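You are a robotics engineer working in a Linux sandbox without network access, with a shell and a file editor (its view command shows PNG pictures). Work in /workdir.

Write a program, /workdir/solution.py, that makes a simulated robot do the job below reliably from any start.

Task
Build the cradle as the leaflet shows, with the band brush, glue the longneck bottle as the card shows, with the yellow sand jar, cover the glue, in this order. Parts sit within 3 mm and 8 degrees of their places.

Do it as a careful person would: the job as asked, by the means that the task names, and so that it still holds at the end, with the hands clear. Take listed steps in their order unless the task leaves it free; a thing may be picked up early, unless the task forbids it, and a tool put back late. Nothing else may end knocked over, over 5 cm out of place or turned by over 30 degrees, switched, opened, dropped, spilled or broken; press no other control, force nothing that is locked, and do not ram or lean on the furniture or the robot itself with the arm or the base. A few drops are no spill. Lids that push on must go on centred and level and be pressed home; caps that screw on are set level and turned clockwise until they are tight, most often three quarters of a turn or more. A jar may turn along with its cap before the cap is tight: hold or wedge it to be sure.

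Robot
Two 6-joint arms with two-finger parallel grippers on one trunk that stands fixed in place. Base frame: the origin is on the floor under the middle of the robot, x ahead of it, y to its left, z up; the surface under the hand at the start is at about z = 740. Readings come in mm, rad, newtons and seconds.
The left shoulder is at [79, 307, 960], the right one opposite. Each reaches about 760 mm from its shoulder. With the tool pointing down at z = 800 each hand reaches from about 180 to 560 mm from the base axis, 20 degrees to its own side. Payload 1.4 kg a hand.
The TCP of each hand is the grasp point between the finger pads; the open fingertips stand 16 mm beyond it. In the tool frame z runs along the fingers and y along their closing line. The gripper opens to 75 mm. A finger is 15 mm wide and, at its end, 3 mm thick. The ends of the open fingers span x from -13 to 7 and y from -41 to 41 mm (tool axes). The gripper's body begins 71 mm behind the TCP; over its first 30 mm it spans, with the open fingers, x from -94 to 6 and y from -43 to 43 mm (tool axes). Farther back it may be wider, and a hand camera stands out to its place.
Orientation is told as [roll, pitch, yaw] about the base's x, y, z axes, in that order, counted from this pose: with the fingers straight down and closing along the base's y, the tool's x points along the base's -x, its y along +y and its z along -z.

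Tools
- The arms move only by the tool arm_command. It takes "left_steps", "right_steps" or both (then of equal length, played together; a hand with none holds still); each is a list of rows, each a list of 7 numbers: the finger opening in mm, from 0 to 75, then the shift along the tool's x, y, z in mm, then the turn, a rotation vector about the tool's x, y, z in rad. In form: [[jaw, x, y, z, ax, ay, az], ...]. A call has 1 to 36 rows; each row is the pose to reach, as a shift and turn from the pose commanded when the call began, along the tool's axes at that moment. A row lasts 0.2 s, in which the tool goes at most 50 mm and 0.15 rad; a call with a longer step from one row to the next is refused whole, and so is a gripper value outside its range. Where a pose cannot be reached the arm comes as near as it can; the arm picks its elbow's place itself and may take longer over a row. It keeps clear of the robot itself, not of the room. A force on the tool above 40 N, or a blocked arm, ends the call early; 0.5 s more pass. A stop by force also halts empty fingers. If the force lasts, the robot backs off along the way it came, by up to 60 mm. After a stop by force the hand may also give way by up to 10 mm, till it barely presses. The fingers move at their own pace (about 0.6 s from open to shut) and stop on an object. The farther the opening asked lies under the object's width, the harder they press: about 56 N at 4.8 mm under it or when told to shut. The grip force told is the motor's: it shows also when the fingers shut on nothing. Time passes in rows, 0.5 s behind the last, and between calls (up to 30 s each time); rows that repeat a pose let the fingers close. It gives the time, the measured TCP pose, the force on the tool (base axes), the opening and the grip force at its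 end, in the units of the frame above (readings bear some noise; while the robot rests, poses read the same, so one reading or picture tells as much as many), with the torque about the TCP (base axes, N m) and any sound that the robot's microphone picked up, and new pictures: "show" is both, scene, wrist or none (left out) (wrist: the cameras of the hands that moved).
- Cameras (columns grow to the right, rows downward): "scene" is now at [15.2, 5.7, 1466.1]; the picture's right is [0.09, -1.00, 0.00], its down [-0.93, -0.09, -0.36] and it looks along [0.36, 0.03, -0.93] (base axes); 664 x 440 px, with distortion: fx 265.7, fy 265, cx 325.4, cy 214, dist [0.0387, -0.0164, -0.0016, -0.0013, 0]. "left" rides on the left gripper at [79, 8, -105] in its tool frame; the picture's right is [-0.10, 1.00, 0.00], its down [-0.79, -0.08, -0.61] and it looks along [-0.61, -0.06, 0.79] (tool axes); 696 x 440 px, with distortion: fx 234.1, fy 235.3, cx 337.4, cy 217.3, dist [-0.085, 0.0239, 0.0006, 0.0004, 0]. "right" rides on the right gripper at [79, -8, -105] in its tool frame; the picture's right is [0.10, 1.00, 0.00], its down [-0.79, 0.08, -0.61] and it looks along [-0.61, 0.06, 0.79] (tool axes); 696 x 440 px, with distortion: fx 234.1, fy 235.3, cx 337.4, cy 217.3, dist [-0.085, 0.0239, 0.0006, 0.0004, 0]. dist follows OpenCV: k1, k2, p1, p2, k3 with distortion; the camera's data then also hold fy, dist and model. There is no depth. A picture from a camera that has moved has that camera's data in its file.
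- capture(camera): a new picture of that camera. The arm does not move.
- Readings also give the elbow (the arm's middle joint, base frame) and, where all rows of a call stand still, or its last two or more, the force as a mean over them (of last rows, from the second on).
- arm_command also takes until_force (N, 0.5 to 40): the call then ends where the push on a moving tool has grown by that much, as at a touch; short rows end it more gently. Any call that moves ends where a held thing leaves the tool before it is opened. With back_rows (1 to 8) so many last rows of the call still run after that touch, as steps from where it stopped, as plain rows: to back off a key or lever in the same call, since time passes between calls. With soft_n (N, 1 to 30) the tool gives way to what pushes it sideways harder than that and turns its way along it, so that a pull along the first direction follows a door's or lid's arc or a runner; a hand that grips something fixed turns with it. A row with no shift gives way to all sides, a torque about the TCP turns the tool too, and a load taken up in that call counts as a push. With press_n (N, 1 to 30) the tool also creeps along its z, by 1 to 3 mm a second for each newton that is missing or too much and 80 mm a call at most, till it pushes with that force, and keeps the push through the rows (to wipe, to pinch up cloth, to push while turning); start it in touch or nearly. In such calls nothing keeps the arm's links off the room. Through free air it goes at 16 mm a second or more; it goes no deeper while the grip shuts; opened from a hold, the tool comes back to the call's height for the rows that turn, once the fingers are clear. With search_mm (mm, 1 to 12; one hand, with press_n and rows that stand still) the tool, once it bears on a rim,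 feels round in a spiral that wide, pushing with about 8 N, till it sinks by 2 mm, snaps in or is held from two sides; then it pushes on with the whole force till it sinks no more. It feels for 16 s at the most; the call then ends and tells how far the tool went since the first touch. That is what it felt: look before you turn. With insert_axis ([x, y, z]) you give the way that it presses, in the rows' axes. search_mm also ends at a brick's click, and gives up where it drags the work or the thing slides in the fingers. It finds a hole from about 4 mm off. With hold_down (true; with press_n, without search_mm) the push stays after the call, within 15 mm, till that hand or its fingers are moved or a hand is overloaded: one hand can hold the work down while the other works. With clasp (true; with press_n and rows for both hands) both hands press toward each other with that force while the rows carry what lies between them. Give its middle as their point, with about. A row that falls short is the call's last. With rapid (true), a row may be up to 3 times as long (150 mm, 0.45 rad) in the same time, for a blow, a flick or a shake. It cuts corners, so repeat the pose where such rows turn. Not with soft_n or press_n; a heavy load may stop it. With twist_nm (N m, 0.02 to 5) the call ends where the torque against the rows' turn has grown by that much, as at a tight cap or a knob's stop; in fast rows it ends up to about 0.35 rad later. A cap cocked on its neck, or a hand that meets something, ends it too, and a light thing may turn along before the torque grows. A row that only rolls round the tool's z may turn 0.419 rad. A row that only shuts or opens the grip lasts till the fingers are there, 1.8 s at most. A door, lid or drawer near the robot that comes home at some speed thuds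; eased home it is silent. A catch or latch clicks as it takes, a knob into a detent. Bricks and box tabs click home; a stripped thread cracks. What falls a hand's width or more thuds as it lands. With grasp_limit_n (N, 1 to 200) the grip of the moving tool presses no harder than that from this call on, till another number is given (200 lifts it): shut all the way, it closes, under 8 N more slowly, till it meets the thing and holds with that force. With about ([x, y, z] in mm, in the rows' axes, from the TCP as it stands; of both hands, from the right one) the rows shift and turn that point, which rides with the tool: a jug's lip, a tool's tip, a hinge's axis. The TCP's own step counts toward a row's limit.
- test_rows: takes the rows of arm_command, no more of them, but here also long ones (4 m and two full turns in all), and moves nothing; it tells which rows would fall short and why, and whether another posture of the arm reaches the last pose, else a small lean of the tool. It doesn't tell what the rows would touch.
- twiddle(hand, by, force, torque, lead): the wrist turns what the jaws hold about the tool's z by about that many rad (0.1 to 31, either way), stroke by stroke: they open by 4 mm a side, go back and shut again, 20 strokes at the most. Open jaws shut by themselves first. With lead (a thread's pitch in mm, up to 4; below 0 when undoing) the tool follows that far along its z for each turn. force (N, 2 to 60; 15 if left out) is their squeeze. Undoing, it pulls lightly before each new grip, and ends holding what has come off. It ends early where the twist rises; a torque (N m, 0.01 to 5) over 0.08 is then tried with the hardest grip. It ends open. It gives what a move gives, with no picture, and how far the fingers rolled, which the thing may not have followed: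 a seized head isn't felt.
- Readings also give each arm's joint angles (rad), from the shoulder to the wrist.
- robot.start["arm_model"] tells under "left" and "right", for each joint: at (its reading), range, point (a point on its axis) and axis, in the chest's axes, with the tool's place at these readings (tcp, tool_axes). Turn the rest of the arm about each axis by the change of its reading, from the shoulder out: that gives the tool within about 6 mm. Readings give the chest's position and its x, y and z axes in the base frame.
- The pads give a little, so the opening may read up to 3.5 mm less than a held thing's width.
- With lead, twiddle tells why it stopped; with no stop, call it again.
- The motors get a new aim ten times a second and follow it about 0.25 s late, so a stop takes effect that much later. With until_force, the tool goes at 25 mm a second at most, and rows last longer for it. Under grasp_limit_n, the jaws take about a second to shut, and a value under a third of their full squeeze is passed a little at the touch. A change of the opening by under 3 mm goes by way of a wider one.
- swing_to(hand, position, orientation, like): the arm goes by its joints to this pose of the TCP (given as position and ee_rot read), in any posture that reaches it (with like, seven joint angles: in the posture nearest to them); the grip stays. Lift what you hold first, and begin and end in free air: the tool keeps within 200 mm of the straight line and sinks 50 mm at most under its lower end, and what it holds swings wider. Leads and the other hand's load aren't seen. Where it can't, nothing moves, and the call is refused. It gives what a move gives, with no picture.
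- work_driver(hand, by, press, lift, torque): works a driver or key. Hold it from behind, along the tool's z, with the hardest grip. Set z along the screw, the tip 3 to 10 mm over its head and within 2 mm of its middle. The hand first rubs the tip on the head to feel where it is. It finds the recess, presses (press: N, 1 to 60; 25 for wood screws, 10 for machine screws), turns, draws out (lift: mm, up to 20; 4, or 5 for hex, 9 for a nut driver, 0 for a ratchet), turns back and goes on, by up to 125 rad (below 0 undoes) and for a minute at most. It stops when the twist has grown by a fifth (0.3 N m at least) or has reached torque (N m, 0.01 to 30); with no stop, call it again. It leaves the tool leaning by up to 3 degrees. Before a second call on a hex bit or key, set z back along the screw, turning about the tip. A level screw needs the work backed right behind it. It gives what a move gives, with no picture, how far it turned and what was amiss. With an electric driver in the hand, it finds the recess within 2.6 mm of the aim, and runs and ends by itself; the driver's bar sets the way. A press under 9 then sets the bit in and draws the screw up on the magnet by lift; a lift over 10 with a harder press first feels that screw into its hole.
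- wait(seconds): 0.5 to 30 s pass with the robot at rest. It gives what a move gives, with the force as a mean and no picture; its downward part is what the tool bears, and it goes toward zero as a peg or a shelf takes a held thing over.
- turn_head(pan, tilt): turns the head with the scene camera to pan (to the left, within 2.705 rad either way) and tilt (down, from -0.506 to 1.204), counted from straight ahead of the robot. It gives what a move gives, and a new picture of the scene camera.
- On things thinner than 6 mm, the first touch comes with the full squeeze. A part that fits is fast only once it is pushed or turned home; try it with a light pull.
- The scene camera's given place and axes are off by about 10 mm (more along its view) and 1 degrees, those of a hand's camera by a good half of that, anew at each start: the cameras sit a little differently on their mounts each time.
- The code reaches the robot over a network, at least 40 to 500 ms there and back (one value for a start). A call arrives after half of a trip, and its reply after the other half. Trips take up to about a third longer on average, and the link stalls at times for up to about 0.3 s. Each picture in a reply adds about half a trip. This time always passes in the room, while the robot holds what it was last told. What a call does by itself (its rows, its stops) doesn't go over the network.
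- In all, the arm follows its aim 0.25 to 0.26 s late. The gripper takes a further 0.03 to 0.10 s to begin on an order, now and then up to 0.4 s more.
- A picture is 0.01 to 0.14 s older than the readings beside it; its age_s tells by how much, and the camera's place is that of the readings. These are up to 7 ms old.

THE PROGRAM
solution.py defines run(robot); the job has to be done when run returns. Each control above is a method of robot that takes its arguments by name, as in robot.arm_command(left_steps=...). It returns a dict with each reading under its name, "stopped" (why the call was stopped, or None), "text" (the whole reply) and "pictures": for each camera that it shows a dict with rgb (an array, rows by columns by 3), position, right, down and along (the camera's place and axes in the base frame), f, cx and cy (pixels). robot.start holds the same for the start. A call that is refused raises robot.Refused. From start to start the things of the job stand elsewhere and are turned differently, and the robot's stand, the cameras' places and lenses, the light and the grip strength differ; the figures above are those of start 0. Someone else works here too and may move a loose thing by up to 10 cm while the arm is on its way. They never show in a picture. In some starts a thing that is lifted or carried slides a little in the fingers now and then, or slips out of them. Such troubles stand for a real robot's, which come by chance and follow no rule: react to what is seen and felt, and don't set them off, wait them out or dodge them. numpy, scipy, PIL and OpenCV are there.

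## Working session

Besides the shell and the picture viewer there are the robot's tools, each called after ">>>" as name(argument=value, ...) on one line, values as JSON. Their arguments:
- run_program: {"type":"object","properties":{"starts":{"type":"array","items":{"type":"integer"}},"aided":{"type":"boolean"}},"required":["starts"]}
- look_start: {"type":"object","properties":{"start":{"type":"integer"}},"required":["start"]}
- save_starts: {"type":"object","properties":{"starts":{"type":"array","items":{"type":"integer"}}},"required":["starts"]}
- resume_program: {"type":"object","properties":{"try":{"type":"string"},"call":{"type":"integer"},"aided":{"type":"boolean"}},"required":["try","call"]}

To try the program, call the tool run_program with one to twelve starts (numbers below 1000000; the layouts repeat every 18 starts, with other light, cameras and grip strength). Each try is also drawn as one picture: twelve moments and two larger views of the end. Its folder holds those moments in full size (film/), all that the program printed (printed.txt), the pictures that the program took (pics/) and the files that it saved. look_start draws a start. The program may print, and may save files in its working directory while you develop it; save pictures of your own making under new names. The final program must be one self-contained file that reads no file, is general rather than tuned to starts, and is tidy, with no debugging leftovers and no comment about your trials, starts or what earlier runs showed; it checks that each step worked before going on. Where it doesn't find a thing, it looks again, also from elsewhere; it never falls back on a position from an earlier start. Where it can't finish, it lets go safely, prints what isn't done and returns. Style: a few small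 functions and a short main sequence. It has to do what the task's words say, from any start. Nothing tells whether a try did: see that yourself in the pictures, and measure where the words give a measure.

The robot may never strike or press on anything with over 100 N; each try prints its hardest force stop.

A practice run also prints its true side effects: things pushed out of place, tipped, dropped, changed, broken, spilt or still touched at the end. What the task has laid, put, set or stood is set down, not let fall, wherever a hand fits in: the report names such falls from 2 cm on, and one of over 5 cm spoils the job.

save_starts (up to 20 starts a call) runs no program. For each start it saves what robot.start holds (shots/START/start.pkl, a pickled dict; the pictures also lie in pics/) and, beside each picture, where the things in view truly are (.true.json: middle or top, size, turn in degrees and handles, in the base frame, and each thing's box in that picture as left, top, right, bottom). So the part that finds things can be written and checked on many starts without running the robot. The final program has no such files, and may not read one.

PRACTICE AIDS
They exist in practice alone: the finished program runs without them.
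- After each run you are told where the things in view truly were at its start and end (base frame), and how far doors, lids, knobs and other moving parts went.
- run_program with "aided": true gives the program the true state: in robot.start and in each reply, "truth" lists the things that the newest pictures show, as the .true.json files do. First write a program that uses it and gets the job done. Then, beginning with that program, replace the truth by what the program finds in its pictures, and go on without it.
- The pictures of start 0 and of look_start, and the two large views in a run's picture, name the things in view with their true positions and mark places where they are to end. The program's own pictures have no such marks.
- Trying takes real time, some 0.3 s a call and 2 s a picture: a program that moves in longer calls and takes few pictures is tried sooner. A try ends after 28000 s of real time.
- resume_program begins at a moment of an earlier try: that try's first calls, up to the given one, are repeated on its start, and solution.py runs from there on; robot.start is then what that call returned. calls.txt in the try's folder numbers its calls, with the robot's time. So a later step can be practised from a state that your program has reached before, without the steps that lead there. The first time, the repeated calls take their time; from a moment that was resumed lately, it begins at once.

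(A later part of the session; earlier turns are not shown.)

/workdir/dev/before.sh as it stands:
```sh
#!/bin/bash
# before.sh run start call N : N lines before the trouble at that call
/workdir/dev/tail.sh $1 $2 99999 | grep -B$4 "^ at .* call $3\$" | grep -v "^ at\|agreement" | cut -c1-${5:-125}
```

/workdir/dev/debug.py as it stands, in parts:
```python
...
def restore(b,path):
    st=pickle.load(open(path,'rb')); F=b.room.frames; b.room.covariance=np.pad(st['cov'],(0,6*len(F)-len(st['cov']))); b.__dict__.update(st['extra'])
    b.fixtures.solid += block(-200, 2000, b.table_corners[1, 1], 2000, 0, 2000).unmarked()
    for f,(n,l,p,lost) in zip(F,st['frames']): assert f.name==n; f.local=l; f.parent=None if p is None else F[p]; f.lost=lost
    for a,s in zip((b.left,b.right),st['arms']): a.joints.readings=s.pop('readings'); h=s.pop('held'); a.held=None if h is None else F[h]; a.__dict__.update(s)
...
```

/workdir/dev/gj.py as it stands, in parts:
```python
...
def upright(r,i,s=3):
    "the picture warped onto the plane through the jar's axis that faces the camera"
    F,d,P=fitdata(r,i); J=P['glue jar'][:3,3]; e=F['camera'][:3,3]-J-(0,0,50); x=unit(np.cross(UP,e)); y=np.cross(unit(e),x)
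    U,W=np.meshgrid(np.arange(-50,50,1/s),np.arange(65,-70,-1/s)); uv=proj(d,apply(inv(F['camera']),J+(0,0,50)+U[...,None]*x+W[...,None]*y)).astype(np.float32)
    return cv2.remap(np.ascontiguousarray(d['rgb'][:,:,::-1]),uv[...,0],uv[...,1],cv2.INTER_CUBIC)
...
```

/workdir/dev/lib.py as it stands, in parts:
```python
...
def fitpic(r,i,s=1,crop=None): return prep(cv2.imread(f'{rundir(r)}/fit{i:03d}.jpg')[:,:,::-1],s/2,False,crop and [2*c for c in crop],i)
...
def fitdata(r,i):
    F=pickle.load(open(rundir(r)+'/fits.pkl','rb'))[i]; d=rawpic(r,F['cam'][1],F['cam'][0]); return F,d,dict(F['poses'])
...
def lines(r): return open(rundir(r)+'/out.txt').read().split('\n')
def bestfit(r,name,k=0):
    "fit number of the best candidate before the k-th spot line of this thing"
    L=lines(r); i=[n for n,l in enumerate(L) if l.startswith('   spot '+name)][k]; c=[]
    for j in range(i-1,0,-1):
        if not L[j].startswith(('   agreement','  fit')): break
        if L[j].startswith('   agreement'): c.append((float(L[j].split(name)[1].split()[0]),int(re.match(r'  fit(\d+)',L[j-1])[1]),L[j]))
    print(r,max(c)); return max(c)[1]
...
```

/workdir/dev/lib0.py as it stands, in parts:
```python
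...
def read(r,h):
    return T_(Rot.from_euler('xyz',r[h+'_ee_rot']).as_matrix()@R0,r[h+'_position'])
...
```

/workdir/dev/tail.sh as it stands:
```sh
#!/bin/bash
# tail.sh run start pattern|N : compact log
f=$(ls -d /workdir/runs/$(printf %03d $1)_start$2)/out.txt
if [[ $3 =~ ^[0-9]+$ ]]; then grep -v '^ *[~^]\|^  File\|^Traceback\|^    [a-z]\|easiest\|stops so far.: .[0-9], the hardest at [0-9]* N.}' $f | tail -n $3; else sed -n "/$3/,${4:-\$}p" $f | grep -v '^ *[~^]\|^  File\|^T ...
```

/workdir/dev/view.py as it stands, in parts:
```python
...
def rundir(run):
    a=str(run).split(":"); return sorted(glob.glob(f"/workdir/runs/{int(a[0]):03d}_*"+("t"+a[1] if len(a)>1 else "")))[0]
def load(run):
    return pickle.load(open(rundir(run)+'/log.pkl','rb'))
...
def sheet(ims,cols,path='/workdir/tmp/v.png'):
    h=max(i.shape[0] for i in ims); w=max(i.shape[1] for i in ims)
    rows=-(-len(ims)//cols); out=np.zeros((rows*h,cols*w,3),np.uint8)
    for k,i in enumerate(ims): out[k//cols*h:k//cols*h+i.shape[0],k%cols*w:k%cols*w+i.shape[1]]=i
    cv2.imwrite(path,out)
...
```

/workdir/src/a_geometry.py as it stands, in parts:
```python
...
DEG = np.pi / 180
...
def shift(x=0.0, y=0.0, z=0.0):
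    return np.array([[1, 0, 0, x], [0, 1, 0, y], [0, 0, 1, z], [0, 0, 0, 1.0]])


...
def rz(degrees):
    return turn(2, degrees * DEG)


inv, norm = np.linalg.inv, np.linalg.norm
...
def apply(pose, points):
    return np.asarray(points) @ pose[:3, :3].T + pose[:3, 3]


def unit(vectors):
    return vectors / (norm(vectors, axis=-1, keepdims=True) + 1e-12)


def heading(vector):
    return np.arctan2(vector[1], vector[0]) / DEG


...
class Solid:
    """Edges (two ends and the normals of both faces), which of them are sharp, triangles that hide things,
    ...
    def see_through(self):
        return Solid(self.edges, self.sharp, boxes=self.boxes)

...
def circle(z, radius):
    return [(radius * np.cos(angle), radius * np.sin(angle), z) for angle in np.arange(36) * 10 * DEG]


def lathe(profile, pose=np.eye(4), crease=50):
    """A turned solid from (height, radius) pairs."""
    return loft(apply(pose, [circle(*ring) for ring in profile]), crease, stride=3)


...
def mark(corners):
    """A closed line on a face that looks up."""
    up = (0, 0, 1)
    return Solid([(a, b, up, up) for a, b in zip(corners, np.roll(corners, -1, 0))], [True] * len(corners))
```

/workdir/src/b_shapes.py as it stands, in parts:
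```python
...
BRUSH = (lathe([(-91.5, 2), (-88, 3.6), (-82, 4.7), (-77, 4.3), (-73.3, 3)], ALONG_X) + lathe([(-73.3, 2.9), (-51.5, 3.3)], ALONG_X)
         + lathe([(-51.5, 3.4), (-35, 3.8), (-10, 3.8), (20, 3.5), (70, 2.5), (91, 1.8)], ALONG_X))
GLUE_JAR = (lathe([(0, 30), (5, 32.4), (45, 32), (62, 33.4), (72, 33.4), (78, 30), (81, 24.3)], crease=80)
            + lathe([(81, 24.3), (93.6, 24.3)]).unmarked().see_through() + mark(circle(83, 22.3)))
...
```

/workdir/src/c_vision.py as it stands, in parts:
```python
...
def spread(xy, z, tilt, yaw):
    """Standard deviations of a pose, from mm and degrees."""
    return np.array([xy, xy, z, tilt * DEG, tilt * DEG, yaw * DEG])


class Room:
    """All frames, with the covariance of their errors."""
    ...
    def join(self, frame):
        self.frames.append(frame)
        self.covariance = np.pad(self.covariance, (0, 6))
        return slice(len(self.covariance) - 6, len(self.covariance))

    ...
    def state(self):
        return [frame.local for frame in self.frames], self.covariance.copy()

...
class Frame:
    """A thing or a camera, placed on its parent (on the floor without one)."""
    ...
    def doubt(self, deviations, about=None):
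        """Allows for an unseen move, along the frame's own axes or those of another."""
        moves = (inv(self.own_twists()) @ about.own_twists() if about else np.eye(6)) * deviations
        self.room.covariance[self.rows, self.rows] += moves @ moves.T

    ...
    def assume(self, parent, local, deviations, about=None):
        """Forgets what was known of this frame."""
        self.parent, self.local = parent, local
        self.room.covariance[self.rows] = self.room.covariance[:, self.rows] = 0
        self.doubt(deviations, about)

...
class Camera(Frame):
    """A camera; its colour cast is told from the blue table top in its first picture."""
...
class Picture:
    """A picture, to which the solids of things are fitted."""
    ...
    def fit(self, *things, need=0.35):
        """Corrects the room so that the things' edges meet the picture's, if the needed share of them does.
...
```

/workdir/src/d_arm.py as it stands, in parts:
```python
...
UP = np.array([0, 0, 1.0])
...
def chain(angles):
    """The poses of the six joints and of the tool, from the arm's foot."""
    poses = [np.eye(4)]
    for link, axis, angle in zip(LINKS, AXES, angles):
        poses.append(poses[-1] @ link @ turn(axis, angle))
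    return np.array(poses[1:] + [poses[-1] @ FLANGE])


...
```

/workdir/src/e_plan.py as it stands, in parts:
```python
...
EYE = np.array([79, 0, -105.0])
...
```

View /workdir/tmp/v.png

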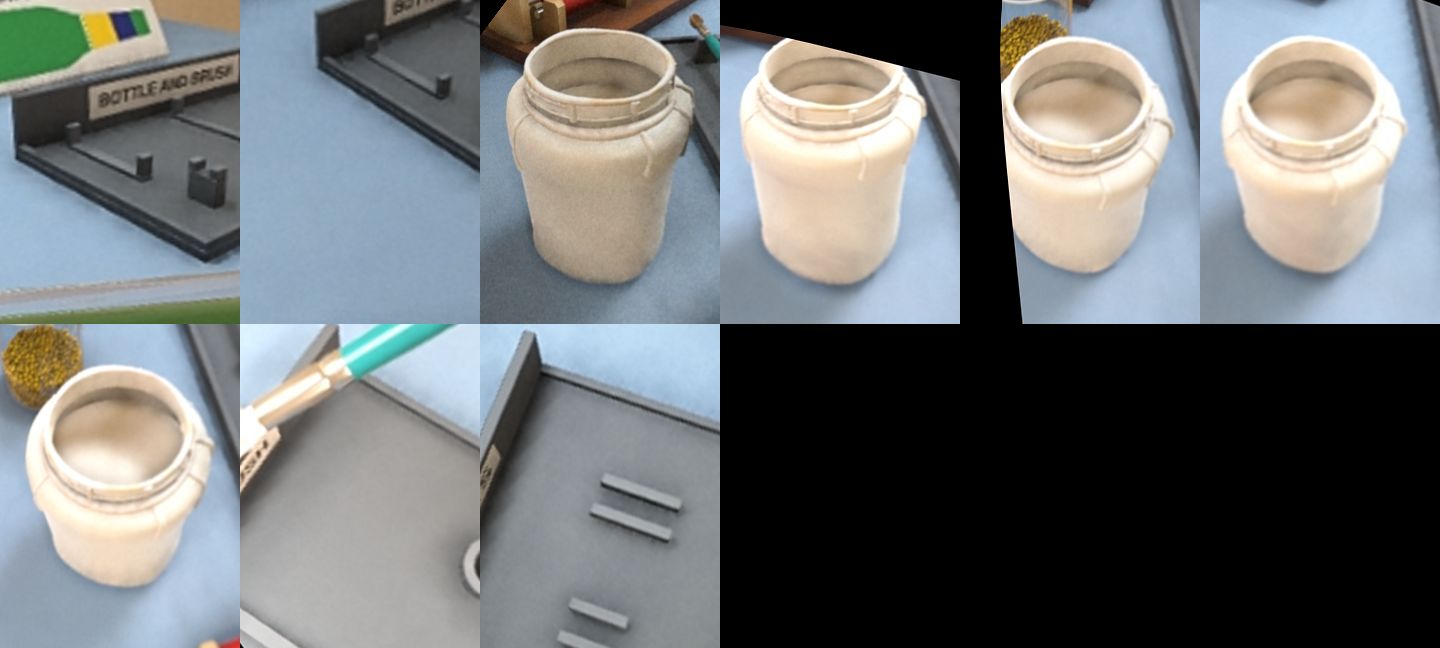

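```bash
cd /workdir; cat > tmp/x.py <<'E'
__name__='x'; exec(open('/workdir/dev/gj.py').read())
S=[('32:164',347),('32:158',301),('32:158',519),('32:158',256),('32:159',522),('32:159',525),('32:159',547),('32:156',420),('32:158',390),('32:159',465),('32:161',317),('32:164',457),('32:167',378),('32:169',354),('32:172',403),('32:170',307)]
import io,contextlib
with contextlib.redirect_stdout(io.StringIO()): S+=[(f'32:{s}',bestfit(f'32:{s}','glue jar')) for s in (156,157,161,165,169,170)]
D=[]
for r,i in S:
    F,d,P=fitdata(r,i); room=Room(); cam=Camera(room,'c'); cam.assume(None,F['camera'],spread(.1,1.5,0,0)); jar=Frame(room,'j',GLUE_JAR); br=Frame(room,'b',BRUSH); br.local=P['brush']
    jar.assume(None,P['glue jar'],spread(1.5,.1,.1,0)); D.append((Picture(cam,d),jar,room.state()))
def model(p):
    return (lathe([(0,p['r0']),(5,p['r1']),(p['z2'],p['r2']),(p['z3'],p['r3']),(p['z4'],p['r4']),(p['z5'],p['r5']),(81,24)],crease=80)
      +lathe([(82,p['rn']),(p['top'],p['rn'])],crease=179).see_through()+(mark(circle(p['zi'],p['ri'])) if p['a'] else Solid())+(mark(circle(p['top'],p['rt'])) if p['b'] else Solid()))
def shares(solid):
    o=[]
    for pic,jar,st in D:
        jar.solid=solid; jar.room.restore(st); o.append((pic.fit(jar,need=0),pic.weakest_half))
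    return np.array(o)
Picture.search=lambda s,o:np.zeros(len(s.room.covariance))
np.set_printoptions(precision=2)
print(shares(GLUE_JAR).T)
p=dict(r0=29,r1=31.5,z2=45,r2=31.5,z3=60,r3=32.5,z4=70,r4=32.5,z5=76,r5=29.5,rn=24,top=93,zi=83,ri=22,rt=22,a=1,b=1)
best=shares(model(p)).mean()
for step in (1.2,.8,.4):
    for k in p:
        for sg in (1,-1):
            while True:
                q=dict(p); q[k]=1-q[k] if k in 'ab' else q[k]+sg*step*(2.5 if k[0]=='z' else 1); v=shares(model(q)).mean()
                if v<=best+.001: break
                p,best=q,v
    print(best,{k:round(v,1) for k,v in p.items()})
print(shares(model(p)).T)
E
time python3 tmp/x.py
```

```text
[[0.37 0.36 0.34 0.4  0.5  0.45 0.91 0.45 0.44 0.4  0.49 0.44 0.42 0.59 0.52 0.52 0.9  0.94 0.94 0.96 0.88 0.9 ]
 [0.34 0.32 0.26 0.28 0.39 0.39 0.88 0.31 0.27 0.18 0.33 0.24 0.2  0.38 0.29 0.46 0.82 0.89 0.9  0.92 0.77 0.85]]
0.5730540082362849 {'r0': 31.4, 'r1': 31.5, 'z2': 48.0, 'r2': 31.5, 'z3': 60, 'r3': 32.5, 'z4': 76.0, 'r4': 33.7, 'z5': 79.0, 'r5': 29.5, 'rn': 21.6, 'top': 89.4, 'zi': 86.0, 'ri': 22, 'rt': 22, 'a': 0, 'b': 0}
0.5938365782438693 {'r0': 31.4, 'r1': 31.5, 'z2': 48.0, 'r2': 31.5, 'z3': 62.0, 'r3': 32.5, 'z4': 74.0, 'r4': 33.7, 'z5': 79.0, 'r5': 29.5, 'rn': 21.6, 'top': 89.4, 'zi': 86.0, 'ri': 22, 'rt': 22, 'a': 0, 'b': 0}
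0.5983168185304453 {'r0': 31.4, 'r1': 31.9, 'z2': 48.0, 'r2': 31.5, 'z3': 62.0, 'r3': 32.5, 'z4': 74.0, 'r4': 33.7, 'z5': 79.0, 'r5': 29.9, 'rn': 21.6, 'top': 89.4, 'zi': 86.0, 'ri': 22, 'rt': 22, 'a': 0, 'b': 0}
[[0.47 0.33 0.33 0.38 0.43 0.6  0.91 0.64 0.59 0.66 0.66 0.46 0.54 0.65 0.63 0.48 0.9  0.94 0.91 0.9  0.87 0.86]
 [0.33 0.13 0.27 0.25 0.27 0.54 0.86 0.48 0.53 0.61 0.59 0.37 0.47 0.6  0.56 0.33 0.85 0.88 0.88 0.81 0.78 0.82]]
real	0m35.501s
user	0m35.315s
sys	0m0.343s
```

```bash
cd /workdir; cat > tmp/y.py <<'E'
__name__='x'; exec(open('/workdir/dev/gj.py').read())
ims=[]; s=4
for r,i in [('32:164',347),('32:158',519),('32:159',525),('32:170',307)]:
    im=upright(r,i,s); F,d,P=fitdata(r,i); J=P['glue jar'][:3,3]; e=F['camera'][:3,3]-J-(0,0,50); x=unit(np.cross(UP,e)); y=np.cross(unit(e),x)
    for z,R,c in ((1,30,(255,0,0)),(72,33.4,(0,160,0)),(93.6,24.3,(0,0,255)),(83,22.3,(255,0,255))):
        a=np.arange(0,360,6)*DEG; q=np.c_[R*np.cos(a),R*np.sin(a),0*a+z-50]; k=norm(e)/(norm(e)-q@unit(e))
        for u,v in zip(q@x*k,q@y*k): cv2.circle(im,(int((u+50)*s),int((65-v)*s)),1,c,-1)
    ims.append(im)
sheet(ims,4)
print([t for t in json.load(open('/workdir/tmp/true0.json')) if 'glue' in t['name']])
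E
python3 tmp/y.py
```

```text
[{'name': 'glue jar', 'centre': [210.0, -257.0, 787.0], 'size': [67.0, 67.0, 94.0], 'yaw': 96.0, 'tilt': 0, 'foot_top_z': [740.0, 833.0], 'box': [-46, -19, 129, 89]}]
```

View /workdir/tmp/v.png

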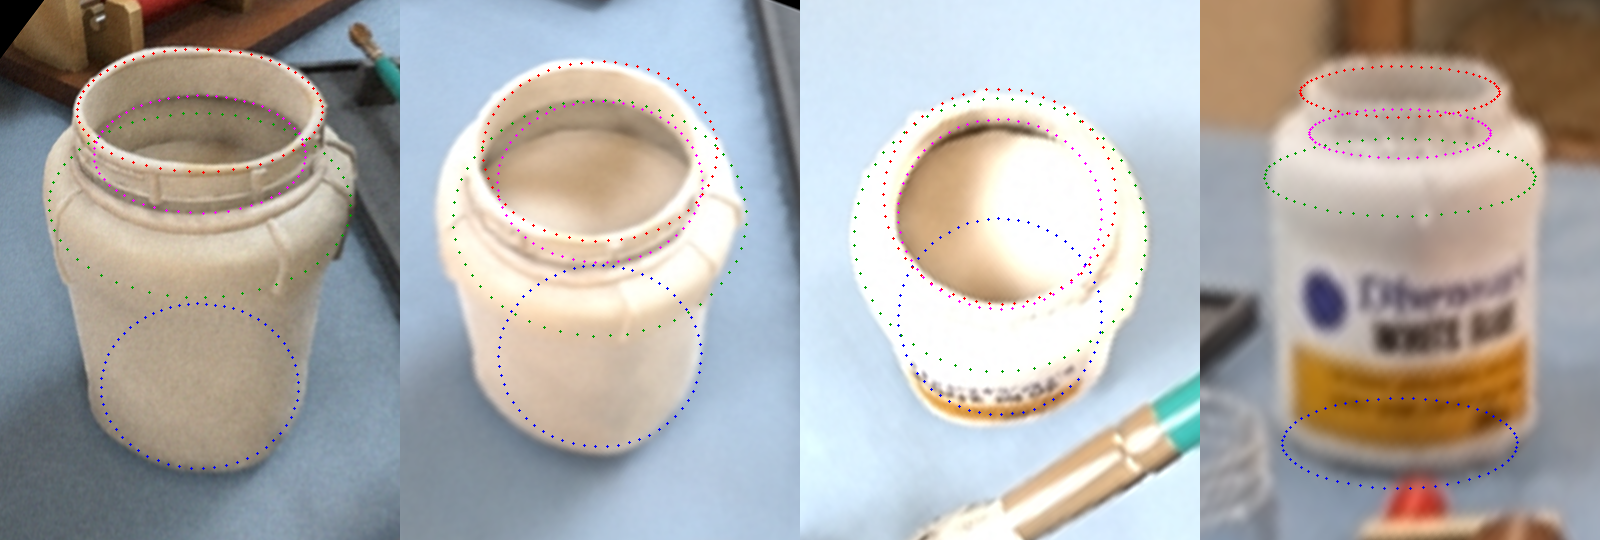

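```bash
cd /workdir; python3 - <<'E'
s=open('tmp/x.py').read()
s=s.replace("Picture.search=lambda s,o:np.zeros(len(s.room.covariance))\n","").replace("print(shares(GLUE_JAR).T)\n","")
s=s.replace("p=dict(r0=29,r1=31.5,z2=45,r2=31.5,z3=60,r3=32.5,z4=70,r4=32.5,z5=76,r5=29.5,rn=24,top=93,zi=83,ri=22,rt=22,a=1,b=1)",
"""p=dict(r0=31,r1=33,z2=45,r2=32.2,z3=62,r3=33.4,z4=72,r4=33.6,z5=78,r5=30.5,rn=24.9,top=93.6,zi=83,ri=22,rt=22.8,a=0,b=1)
for n,(pic,jar,st) in enumerate(D):
    jar.solid=model(p); jar.doubt(spread(3,.1,.1,0)); pic.fit(jar,need=0); D[n]=(pic,jar,(jar.room.state()[0],st[1]))
Picture.search=lambda s,o:np.zeros(len(s.room.covariance))
print(shares(model(p)).T); print(shares(model(dict(p,b=0))).T)""").replace("for k in p:","for k in [k for k in p if k not in ('top','a','zi','ri')]:").replace("(1.2,.8,.4)","(.6,.3)")
open('tmp/x.py','w').write(s)
E
python3 tmp/x.py
```

```text
[[0.53 0.61 0.63 0.61 0.39 0.4  0.54 0.39 0.41 0.34 0.6  0.62 0.56 0.47 0.44 0.67 0.56 0.54 0.71 0.69 0.61 0.64]
 [0.39 0.55 0.53 0.55 0.28 0.25 0.38 0.19 0.3  0.24 0.57 0.58 0.52 0.31 0.27 0.52 0.39 0.37 0.57 0.54 0.48 0.48]]
[[0.51 0.52 0.59 0.56 0.43 0.43 0.63 0.43 0.44 0.37 0.47 0.49 0.49 0.47 0.48 0.61 0.6  0.57 0.82 0.77 0.66 0.72]
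 [0.47 0.38 0.4  0.37 0.24 0.22 0.5  0.18 0.36 0.25 0.39 0.45 0.43 0.18 0.22 0.53 0.54 0.5  0.77 0.7  0.62 0.67]]
0.5783097106689739 {'r0': 31, 'r1': 32.4, 'z2': 45, 'r2': 31.6, 'z3': 60.5, 'r3': 33.4, 'z4': 76.5, 'r4': 33.6, 'z5': 78, 'r5': 30.5, 'rn': 24.9, 'top': 93.6, 'zi': 83, 'ri': 22, 'rt': 22.2, 'a': 0, 'b': 1}
0.6042909573381912 {'r0': 31, 'r1': 32.1, 'z2': 45, 'r2': 31.6, 'z3': 60.5, 'r3': 33.4, 'z4': 77.2, 'r4': 33.6, 'z5': 78.8, 'r5': 30.5, 'rn': 24.3, 'top': 93.6, 'zi': 83, 'ri': 22, 'rt': 22.2, 'a': 0, 'b': 1}
[[0.58 0.63 0.71 0.68 0.53 0.54 0.61 0.64 0.59 0.56 0.74 0.71 0.68 0.61 0.62 0.7  0.6  0.64 0.73 0.77 0.68 0.73]
 [0.47 0.59 0.66 0.6  0.46 0.48 0.44 0.58 0.47 0.45 0.66 0.66 0.59 0.56 0.6  0.56 0.46 0.49 0.62 0.69 0.58 0.62]]
```

```bash
cd /workdir; cat dev/sub.py; grep -v '^  fit\|agreement\|easiest see\|come near\|^   at\|try' runs/032_start160/out.txt | awk '/set_bed/,0' | cut -c1-110 | head -22; grep -h 'bed way' runs/03[012]_*/out.txt | awk '{printf "%s ",$3}'; python3 - <<'E'
exec(open('/workdir/dev/lib.py').read())
F=pickle.load(open('runs/032_start160/fits.pkl','rb')); F=F[max(F)]
print([(n,p[:2,3].round().tolist(),round(heading(p[:,0]))) for n,p in F['poses'] if n in('bed','parts tray','bottle tray','sand jar','glue jar','pan','crank','leaflet','card')])
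f=sorted(glob.glob('runs/032_start160/pics/*scene.png')); sheet([cv2.imread(f[1])[40:380,60:620],cv2.imread(f[-1])[40:380,60:620]],2)
E
```

```text
def sub(f,a,b):
    f='/workdir/'+f; s=open(f).read(); assert s.count(a)==1,(f,a,s.count(a)); open(f,'w').write(s.replace(a,b))
def between(f,a,b,new):
    f='/workdir/'+f; s=open(f).read(); i=s.index(a); j=s.index(b,i) if b else len(s); open(f,'w').write(s[:i]+new+s[j:])
===== set_bed  [27 t=84] cpu 17 wall 3.9
  easiest place the bed 4.71
   site [310.  30.] 58.00000000000001 14.452647441756596 []
  easiest turn the bed 3.11
  easiest grip the bed 3.11
   grip right bed 30 [-3.5  0.   8. ] [ 0. -0. -1.] [-0.  1. -0.]
Trouble: the bed is not where it should be
   spot bed 0.85 [275.  -5. 756.] [ 5.8  0.2 -0. ]
  easiest place the bed 5.1
   site [310.  30.] 58.00000000000001 14.452647441756596 []
  easiest turn the bed 2.89
  easiest grip the bed 2.89
   grip right bed 30 [-3.5  0.   8. ] [ 0. -0. -1.] [-0.  1. -0.]
Trouble: no room to turn the bed
   spot bed 0.78 [277.   1. 756.] [4.9 0.2 0. ]
  easiest place the bed 5.01
   site [310.  30.] 58.00000000000001 14.452647441756596 []
  easiest turn the bed 2.9
  easiest grip the bed 2.9
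   grip right bed 30 [-3.5  0.   8. ] [ 0. -0. -1.] [-0.  1. -0.]
Trouble: no room to turn the bed
   spot bed 0.48 [279.   2. 756.] [ 4.  -0.2  0. ]
840 600 600 44 0 0 22 0 24 2 0 46 0 0 0 500 10 0 56 600 600 4 0 22 0 0 38 0 28 0 0 0 0 0 0 0 0 40 600 26 32 0 0 12 [('bed', [279.0, 3.0], -172), ('pan', [238.0, 290.0], 109), ('crank', [270.0, -442.0], 4), ('glue jar', [215.0, -298.0], 93), ('sand jar', [271.0, -170.0], 17), ('parts tray', [317.0, 345.0], -90), ('bottle tray', [408.0, -242.0], -90), ('leaflet', [547.0, 116.0], -1), ('card', [555.0, -288.0], -15)]
```

View /workdir/tmp/v.png

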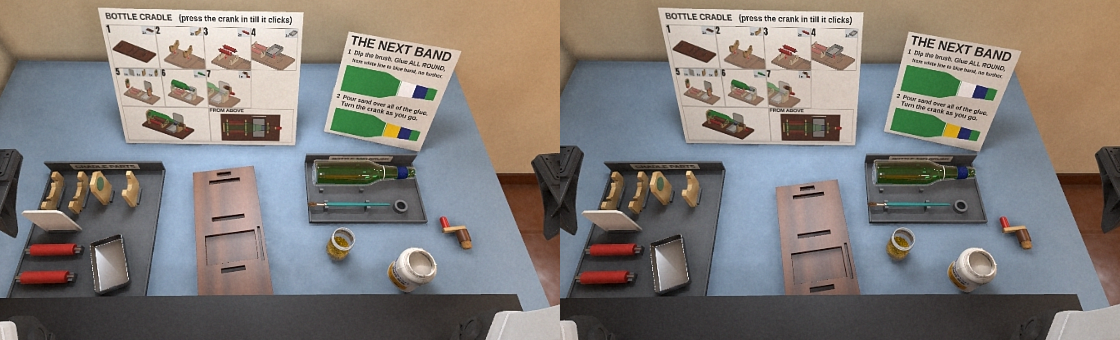

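```bash
cd /workdir; dev/before.sh 32 157 40 7 160; python3 - <<'E'
exec(open('/workdir/dev/lib.py').read())
for x in load('32:157'):
    if 33<=x['n']<=44 and 'tool' in x:
        B=[t for t in x['truth'] if t['name']=='cradle bed'][0]; P=inv(shift(*B['centre'][:2],756)@rz(B['yaw'])); h=x['hand']
        print(x['n'],x['caller'][-2],B['centre'],B['yaw'],(P@x['tool'])[:3,3],x[h+'_gripper_width'],x[h+'_wrist_force'])
E
dev/before.sh 32 161 $(grep -A1 'Trouble.*blocked' runs/032_start161/out.txt | grep -o 'call [0-9]*' | tail -1 | cut -c6-) 4 260
```

```text
33 travel [494.0, -45.0, 748.0] -15.0 [-4.4 26.3 41.8] 38.1 [0.1, -1.1, 1.7]
34 look [494.0, -45.0, 748.0] -15.0 [-4.9 26.4 41.3] 38.1 [-0.9, 1.2, 0.4]
35 slide [494.0, -45.0, 748.0] -15.0 [ 3.1  2.8 17.4] 38.1 [-5.4, 4.3, 3.1]
36 look [494.0, -45.0, 748.0] -15.0 [ 3.7  2.7 18. ] 38.1 [-5.2, 4.4, 4.1]
37 slide [494.0, -45.0, 748.0] -15.0 [ 2.3  2.4 16. ] 37.9 [-0.6, 2.2, 6.1]
38 slide [494.0, -45.0, 748.0] -15.0 [ 2.1  1.9 16. ] 37.9 [-1.8, 2.7, 6.0]
39 slide [494.0, -45.0, 748.0] -15.0 [ 2.1  1.9 16.1] 37.9 [1.3, 0.0, 7.5]
41 grip [494.0, -45.0, 748.0] -15.0 [-2.2  1.7 17.2] 0.0 [-2.9, 1.5, -0.1]
42 get_clear [494.0, -45.0, 748.0] -15.0 [-2.1  1.7 17.2] 0.0 [-2.8, 0.6, -0.6]
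43 let_go [494.0, -45.0, 748.0] -15.0 [-2.   1.6 17.3] 0.0 [-0.4, 0.2, -0.6]
44 get_clear [494.0, -45.0, 748.0] -15.0 [-2.   1.6 17.4] 12.9 [0.4, -0.8, 0.2]
 costs {(-0.74): (3.4358017887984365), (-0.64): (0.8232354756884286)} 3.1501229337206604
 [536] arm_command {'stopped': "stopped in row 33 (right hand): the arm was blocked (arm near the robot's body); the commanded pose is now the measured one", 'stops so far': 1, 'stopped in row 33 (right hand)': "the arm was blocke
 [537] swing_to {'stops so far': 1}
Trouble: stopped in row 33 (right hand): the arm was blocked (arm near the robot's body); the commanded pose is now the measured one
```

```bash
cd /workdir; awk '/set_bed/,/set_part/' runs/032_start157/out.txt | grep -v 'agreement\|easiest see\|come near\|^   at\|try' | cut -c1-230 | sed -n '4,22p'; cat > tmp/x.py <<'E'
exec(open('/workdir/dev/lib.py').read())
r='32:157'; FS=pickle.load(open(rundir(r)+'/fits.pkl','rb')); I=[i for i,F in FS.items() if F['call'] in (34,36)]
r2='32:161'; G=pickle.load(open(rundir(r2)+'/fits.pkl','rb')); 
x=[x for x in load(r2) if x['n']==536][0]; np.set_printoptions(precision=2); print(x['before'],x['aims'][[10,20,28,32,-1]],x['motors'],x['right_position'],x['right_elbow'],x['right_wrist_force'],x['right_wrist_torque'])
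C=shift(60,-300,900)@chain(x['motors']); print(C[:,:3,3], apply(C[-1],EYE))
sheet([fitpic(r,i,.8) for i in I],2)
E
python3 tmp/x.py
```

```text
  fit39 [30 t=99] card 1 0.98  moved [-1.8 -1.   2.  -0.2  0.2 -0.3] truth 
  easiest place the bed 4.69
   site [430. -30.] 58.00000000000001 16.652087174642105 []
  easiest turn the bed 4.18
  easiest grip the bed 4.18
  fit40 [32 t=113] bed 1 0.85  moved [ 1.8 -1.4  2.  -0.  -0.1  0.1] truth [-1.3 -1.8  0. ]
  fit41 [32 t=113] bed 1 0.85  moved [-0.  0.  0.  0. -0.  0.] truth [-1.3 -1.8  0. ]
   grip left bed 30 [-3.5  0.   8. ] [ 0.   -0.5  -0.87] [-0.    0.87 -0.5 ]
  fit42 [34 t=116] bed 1 0.89  moved [ 0.5 -0.8  0.4 -0.2 -0.1 -0.1] truth [-1.3 -1.6  0. ]
  fit43 [36 t=120] bed 1 0.95  moved [ 0.7 -0.2  0.3 -0.2 -0.1  0. ] truth [-1.3 -1.6  0. ]
   [40 t=127] arm_command {'stopped': 'stopped in row 1 (left hand): the force on the tool passed its limit at 40 N (the readings are from after the stop); the commanded pose is now the measured one', 'stops so far': '1, the harde
   [41 t=128] swing_to {'stops so far': '1, the hardest at 40 N'}
Trouble: the bed is not where it should be
   [42 t=130] arm_command {'stops so far': '1, the hardest at 40 N'}
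   [43 t=131] arm_command {'stops so far': '1, the hardest at 40 N'}
   [44 t=133] arm_command {'stops so far': '1, the hardest at 40 N'}
   [45 t=135] arm_command {'stops so far': '1, the hardest at 40 N'}
   [46 t=136] swing_to {'stops so far': '1, the hardest at 40 N'}
   [47 t=137] arm_command {'stops so far': '1, the hardest at 40 N'}Traceback (most recent call last):
  File "/workdir/tmp/x.py", line 4, in <module>
    x=[x for x in load(r2) if x['n']==536][0]; np.set_printoptions(precision=2); print(x['before'],x['aims'][[10,20,28,32,-1]],x['motors'],x['right_position'],x['right_elbow'],x['right_wrist_force'],x['right_wrist_torque'])
                                                                                       ~^^^^^^^^^^
KeyError: 'before'
```

View /workdir/tmp/v.png

```text
The path /workdir/tmp/v.png does not exist. Please provide a valid path.
```

```bash
cd /workdir; sed -i "s/x\['n'\]==536\]/x['n']==537]/" tmp/x.py; python3 tmp/x.py; grep -h 'grip .* bed' runs/03[012]_*/out.txt | sed 's/.*grip//' | cut -c1-60 | sort | uniq -c
```

```text
[-0.1   0.56  0.38 -0.96  0.4  -1.55] [[ 0.29  0.35  0.44 -0.52  0.03 -0.72]
 [ 0.67  0.36  0.53 -0.44 -0.31 -0.09]
 [ 0.94  0.48  0.56 -0.47 -0.56  0.45]
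 [ 1.04  0.53  0.57 -0.47 -0.64  0.61]
 [ 1.04  0.53  0.57 -0.47 -0.64  0.61]] [ 0.99  0.5   0.56 -0.46 -0.59  0.53] [249.2, -213.8, 864.3] [139.9, -176.9, 1190.9] [0.4, -0.2, 0.1] [-0.01, 0.01, 0.03]
[[  60.   -300.    960.  ]
 [  70.92 -283.25  960.  ]
 [ 140.18 -177.03 1191.56]
 [ 234.57  -32.27 1007.82]
 [ 211.83  -67.14  946.63]
 [ 211.83  -67.14  946.63]
 [ 249.43 -213.4   864.26]] [ 230.74 -195.11  993.03]
      2  left bed 30 [-3.5  0.   8. ] [ 0.   -0.17 -0.98] [-0.    0.
      2  left bed 30 [-3.5  0.   8. ] [ 0.   -0.34 -0.94] [-0.    0.
      3  left bed 30 [-3.5  0.   8. ] [ 0.   -0.5  -0.87] [-0.    0.
      1  left bed 30 [-3.5  0.   8. ] [ 0. -0. -1.] [-0.  1. -0.]
      4  right bed 30 [-3.5  0.   8. ] [ 0.    0.17 -0.98] [-0.   -0
      1  right bed 30 [-3.5  0.   8. ] [ 0.    0.34 -0.94] [-0.   -0
      1  right bed 30 [-3.5  0.   8. ] [ 0.    0.5  -0.87] [-0.   -0
      1  right bed 30 [-3.5  0.   8. ] [ 0.  0. -1.] [-0. -1. -0.]
      4  right bed 30 [-3.5  0.   8. ] [ 0. -0. -1.] [-0.  1. -0.]
      2  the bed
      1  the bed 10.7
      2  the bed 10.82
      1  the bed 10.93
      1  the bed 2.89
      2  the bed 2.9
      1  the bed 2.97
      5  the bed 3.04
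      1  the bed 3.05
      2  the bed 3.07
      1  the bed 3.1
      1  the bed 3.11
      1  the bed 3.14
      1  the bed 3.17
      2  the bed 3.22
      2  the bed 3.23
      3  the bed 3.25
      1  the bed 3.26
      1  the bed 3.27
      1  the bed 3.34
      1  the bed 3.37
      1  the bed 3.38
      2  the bed 3.4
      2  the bed 3.41
      2  the bed 3.42
      1  the bed 3.43
      1  the bed 3.45
      1  the bed 3.47
      1  the bed 3.48
      1  the bed 3.49
      1  the bed 3.52
      1  the bed 3.53
      1  the bed 3.55
      1  the bed 3.56
      1  the bed 3.58
      1  the bed 3.59
      2  the bed 3.61
      1  the bed 3.62
      1  the bed 3.64
      1  the bed 3.66
      1  the bed 3.67
      1  the bed 3.71
      1  the bed 3.72
      1  the bed 3.73
      1  the bed 3.74
      1  the bed 3.75
      1  the bed 3.77
      1  the bed 3.82
      2  the bed 3.84
      1  the bed 3.87
      1  the bed 3.94
      1  the bed 3.96
      1  the bed 3.97
      1  the bed 3.98
      1  the bed 4.11
      1  the bed 4.18
      1  the bed 4.25
      1  the bed 4.34
      2  the bed 4.5
      1  the bed 4.52
      1  the bed 4.55
      1  the bed 4.57
      1  the bed 4.59
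      1  the bed 4.6
      1  the bed 4.62
      1  the bed 4.63
      1  the bed 4.71
      1  the bed 4.72
      1  the bed 4.87
      1  the bed 4.96
      1  the bed 4.99
      1  the bed 5.01
      1  the bed 5.05
      1  the bed 5.11
      1  the bed 5.15
      1  the bed 5.25
      1  the bed 5.26
      1  the bed 5.55
      1  the bed 5.71
      1  the bed 7.71
      1  the bed 8.3
```

View /workdir/tmp/v.png

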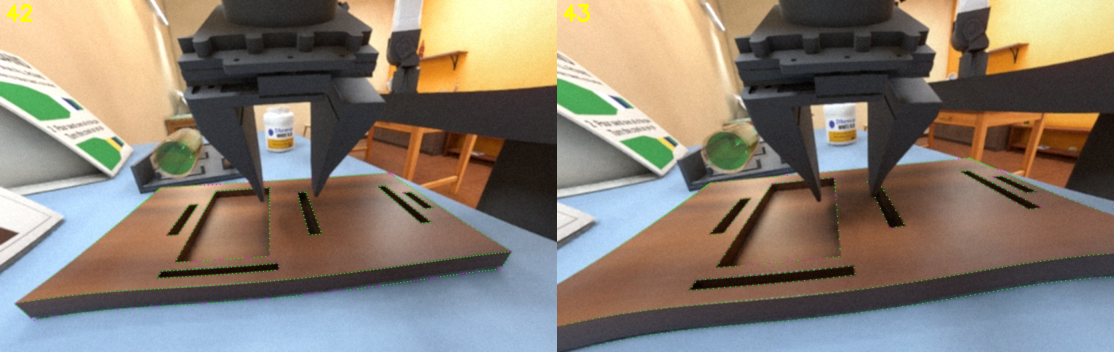

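```bash
cd /workdir; cat > tmp/x.py <<'E'
exec(open('/workdir/dev/lib.py').read())
for f in sorted(glob.glob('/workdir/runs/03[12]_*/out.txt')):
    on=False; o=[]
    for l in open(f):
        if l.startswith('====='): on='set_part roller' in l; o+=['#']*on
        if on and l.startswith('   grip'): o.append(l.split()[1][0])
        if on and l.startswith('   down'): v=np.array(l.split('[')[1].strip()[:-1].split(),float); o.append(f'{abs(v[0]):.0f}/{norm(v[1:3]):.1f}')
        if on and l.startswith('Trouble'): o.append('T'+l[20:23])
    print(f[23:26],' '.join(o),end=' ; ')
print()
np.set_printoptions(precision=1)
for r in ('32:161','32:164'):
    n=[int(l.split()[-1]) for a,l in zip(lines(r),lines(r)[1:]) if 'roller did not' in a][0]; FS=pickle.load(open(rundir(r)+'/fits.pkl','rb')); B=dict([F for F in FS.values() if F['call']<=n][-1]['poses'])['bed']
    for x in load(r):
        if n-5<=x['n']<=n: print(x['n'],x['hand'][0],x['caller'][-2],(inv(B)@x['tool'])[:3,3],'moved',(x['motors']-x['before'])*1000,'short',(x['wanted']-x['motors'])*1000)
E
python3 tmp/x.py
```

```text
144 # 1/1.3 # 1/2.0 ; 145 # 2/1.2 # Trm  Trm  Trm  Trm  ; 146 # 0/1.4 # 0/1.1 ; 147 # 0/1.7 # 1/1.2 ; 148 # 1/0.5 # 1/0.8 ; 149 # 1/1.2 # 0/0.9 ; 150 # 0/0.7 # 1/0.9 ; 151 # 1/0.9 # 2/1.2 ; 152  ; 153 # 0/1.5 # 0/1.4 ; 154 # 1/1.5 # 0/1.3 Tis  1/0.6 ; 155 # 0/1.0 # 0/1.1 ; 156 # l 1/1.7 Tis  r 1/1.5 # l 0/2.0 ; 157 # l Trow l 0/1.6 # l 0/0.7 ; 158 # l 2/1.1 # l 1/0.3 ; 159 # l 1/0.2 # l 0/0.8 Tis  r 2/1.3 ; 160  ; 161 # l 0/1.0 # l 0/11.5 Tdid 1/0.4 ; 164 # l 0/1.9 # l 0/10.7 Tdid 1/1.4 ; 165 # l 1/1.2 # l 1/1.2 ; 167 # l 1/1.3 # l 1/0.6 ; 169 # l 1/0.8 # l 2/0.8 ; 170 # l 1/13.0 Tdid 1/1.4 # l 1/1.3 ; 172 # l 0/1.1 # l 0/1.3 ; 
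155 l trim [-71.2  25.1  47.5] moved [ 1.  0.  0. -1.  0.  0.] short [-0.3 -1.3 -1.3 -5.6  2.   1.3]
156 l trim [-71.5  24.5  47.6] moved [-1.  0.  0. -4.  0.  0.] short [ 0.7 -1.3 -1.3 -1.3  2.   1.3]
157 l slide [-69.5  23.8  37.9] moved [  0.  16.  14. -33.   3.   7.] short [-5.1 -2.5  4.3 -7.3  0.7 -4.2]
158 l trim [-71.1  24.   37.3] moved [  3.   2.  -2.   0. -12.  -5.] short [ 1.7 -3.3  3.3 -3.2 -2.3 -6. ]
159 l slide [-70.8  15.9  29.6] moved [ -5.  17.  11. -56.  28.  -3.] short [ -2.8   7.9  14.1  -0.9 -15.4   4.3]
160 l lay [-71.3  15.2  29.4] moved [ 0.  0.  1. -5. -3.  1.] short [ -2.9   9.   14.4   2.7 -14.3   3.8]
160 l look [-71.2  24.1  46.5] moved [ 0.  0.  0. -1.  0.  2.] short [-1.9 -1.3 -1.3  4.5  0.6 -6.6]
161 r look [-152.5 -174.9  211.9] moved [0. 0. 0. 0. 0. 0.] short [ 2.5  5.1 -4.5  1.4  2.7 -5.5]
162 l slide [-71.4  23.5  35.2] moved [  1.  26.  -1. -20.  -2.  -7.] short [-2.5 -5.   7.  -5.9  3.2  2.3]
163 l trim [-72.   24.2  35.1] moved [ 4. -2.  1.  2. -7.  0.] short [ 0.7  0.7  0.3  0.1  1.1 -1.3]
164 l slide [-71.4  16.9  27.9] moved [ -5.  18.   7. -50.  21.   2.] short [ -1.4   6.5  17.5  -5.9 -11.1   0.3]
165 l lay [-71.6  16.2  27.4] moved [ 0.  0.  2. -6. -3. -2.] short [ -1.    7.4  16.4  -1.  -10.3   0.7]
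```

```bash
cd /workdir; for s in 156 158 161 164 165 167 169 170 172; do echo $s $(grep '^   sand' runs/032_start$s/out.txt | awk '{printf "%.0f:%.2f ",$2,$3}'); done; awk '/^===== survey/,/set_bed/' runs/032_start159/out.txt | grep 'crank' | grep 'agreement\|spot\|Trouble' | cut -c1-90 | head -12;  awk '/^===== survey/,/set_bed/' runs/032_start159/out.txt | grep 'spot crank' | tail -1; for s in 156 158 161 164 169 170 172; do echo $s $(grep -B12 -m1 '^   stroke' runs/032_start$s/out.txt | grep -o 't=[0-9]*' | tail -1) $(grep -B3 '^   sand' runs/032_start$s/out.txt | grep -o 't=[0-9]*' | uniq | tail -8 | sed -n '1p;8p'); done
```

```text
156 112:0.06 114:0.18 116:0.27 117:0.40 120:0.51 122:0.60 124:0.66 127:0.68
158 112:0.00 114:0.04 115:0.12 117:0.20 118:0.40 120:0.50 122:0.54 125:0.57 127:0.62 130:0.69
161 112:0.00 114:0.03 115:0.11 117:0.23 118:0.48 120:0.56 122:0.61 125:0.69 127:0.73 130:0.72
164 112:0.00 114:0.00 115:0.05 117:0.70 118:0.72 120:0.73 122:0.72 125:0.76 127:0.75 130:0.76
165 112:0.02 114:0.09 115:0.26 117:0.51 121:0.70
167 112:0.01 114:0.02 115:0.05 117:0.21 118:0.42 120:0.54 122:0.60 124:0.61 126:0.60 128:0.70
169 112:0.02 114:0.13 115:0.22 117:0.36 119:0.44 121:0.55 123:0.61 126:0.64 128:0.71
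170 112:0.18 114:0.23 116:0.35 117:0.44 120:0.60 122:0.71 124:0.76 127:0.80
172 112:0.13 114:0.20 116:0.47 117:0.58 120:0.67 122:0.71 124:0.75 127:0.77
   agreement crank 0.34 [1.  0.4 0.8] 1.0 [ 655. -165.  749.]
   agreement crank 0.29 [1.  0.4 1. ] 1.0 [ 644. -160.  753.]
   agreement crank 0.33 [1.  0.3 1. ] 1.0 [ 651. -161.  750.]
   agreement crank 0.27 [1.  0.4 0.7] 1.0 [ 654. -163.  750.]
   agreement crank 0.0 [1.  0.3 0.8] 1.0 [ 606. -176.  756.]
   agreement crank 0.34 [0.  0.4 1. ] 1.0 [ 626. -157.  770.]
   agreement crank 0.4 [1.  0.2 1. ] 1.0 [ 633. -158.  766.]
   agreement crank 0.0 [0.9 0.6 1. ] 1.0 [ 604. -147.  794.]
   agreement crank 0.0 [1.  0.8 1. ] 1.0 [ 610. -143.  794.]
   agreement crank 0.0 [0. 1. 1.] 1.0 [ 601. -145.  794.]
   spot crank 0.35 [ 654. -171.  754.] [ 16.8   3.6 -11.5]
   agreement crank 0.0 [1. 0. 0.] 0.95 [393. 243. 754.]
   spot crank 0.57 [ 654. -158.  751.] [ 1.8 -2.9  0.4]
156 t=1126 t=1488 t=1689
158 t=1075 t=1480 t=1672
161 t=894 t=1304 t=1506
164 t=1094 t=1459 t=1657
169 t=939 t=1309 t=1504
170 t=1212 t=1553 t=1739
172 t=1018 t=1374 t=1563
```

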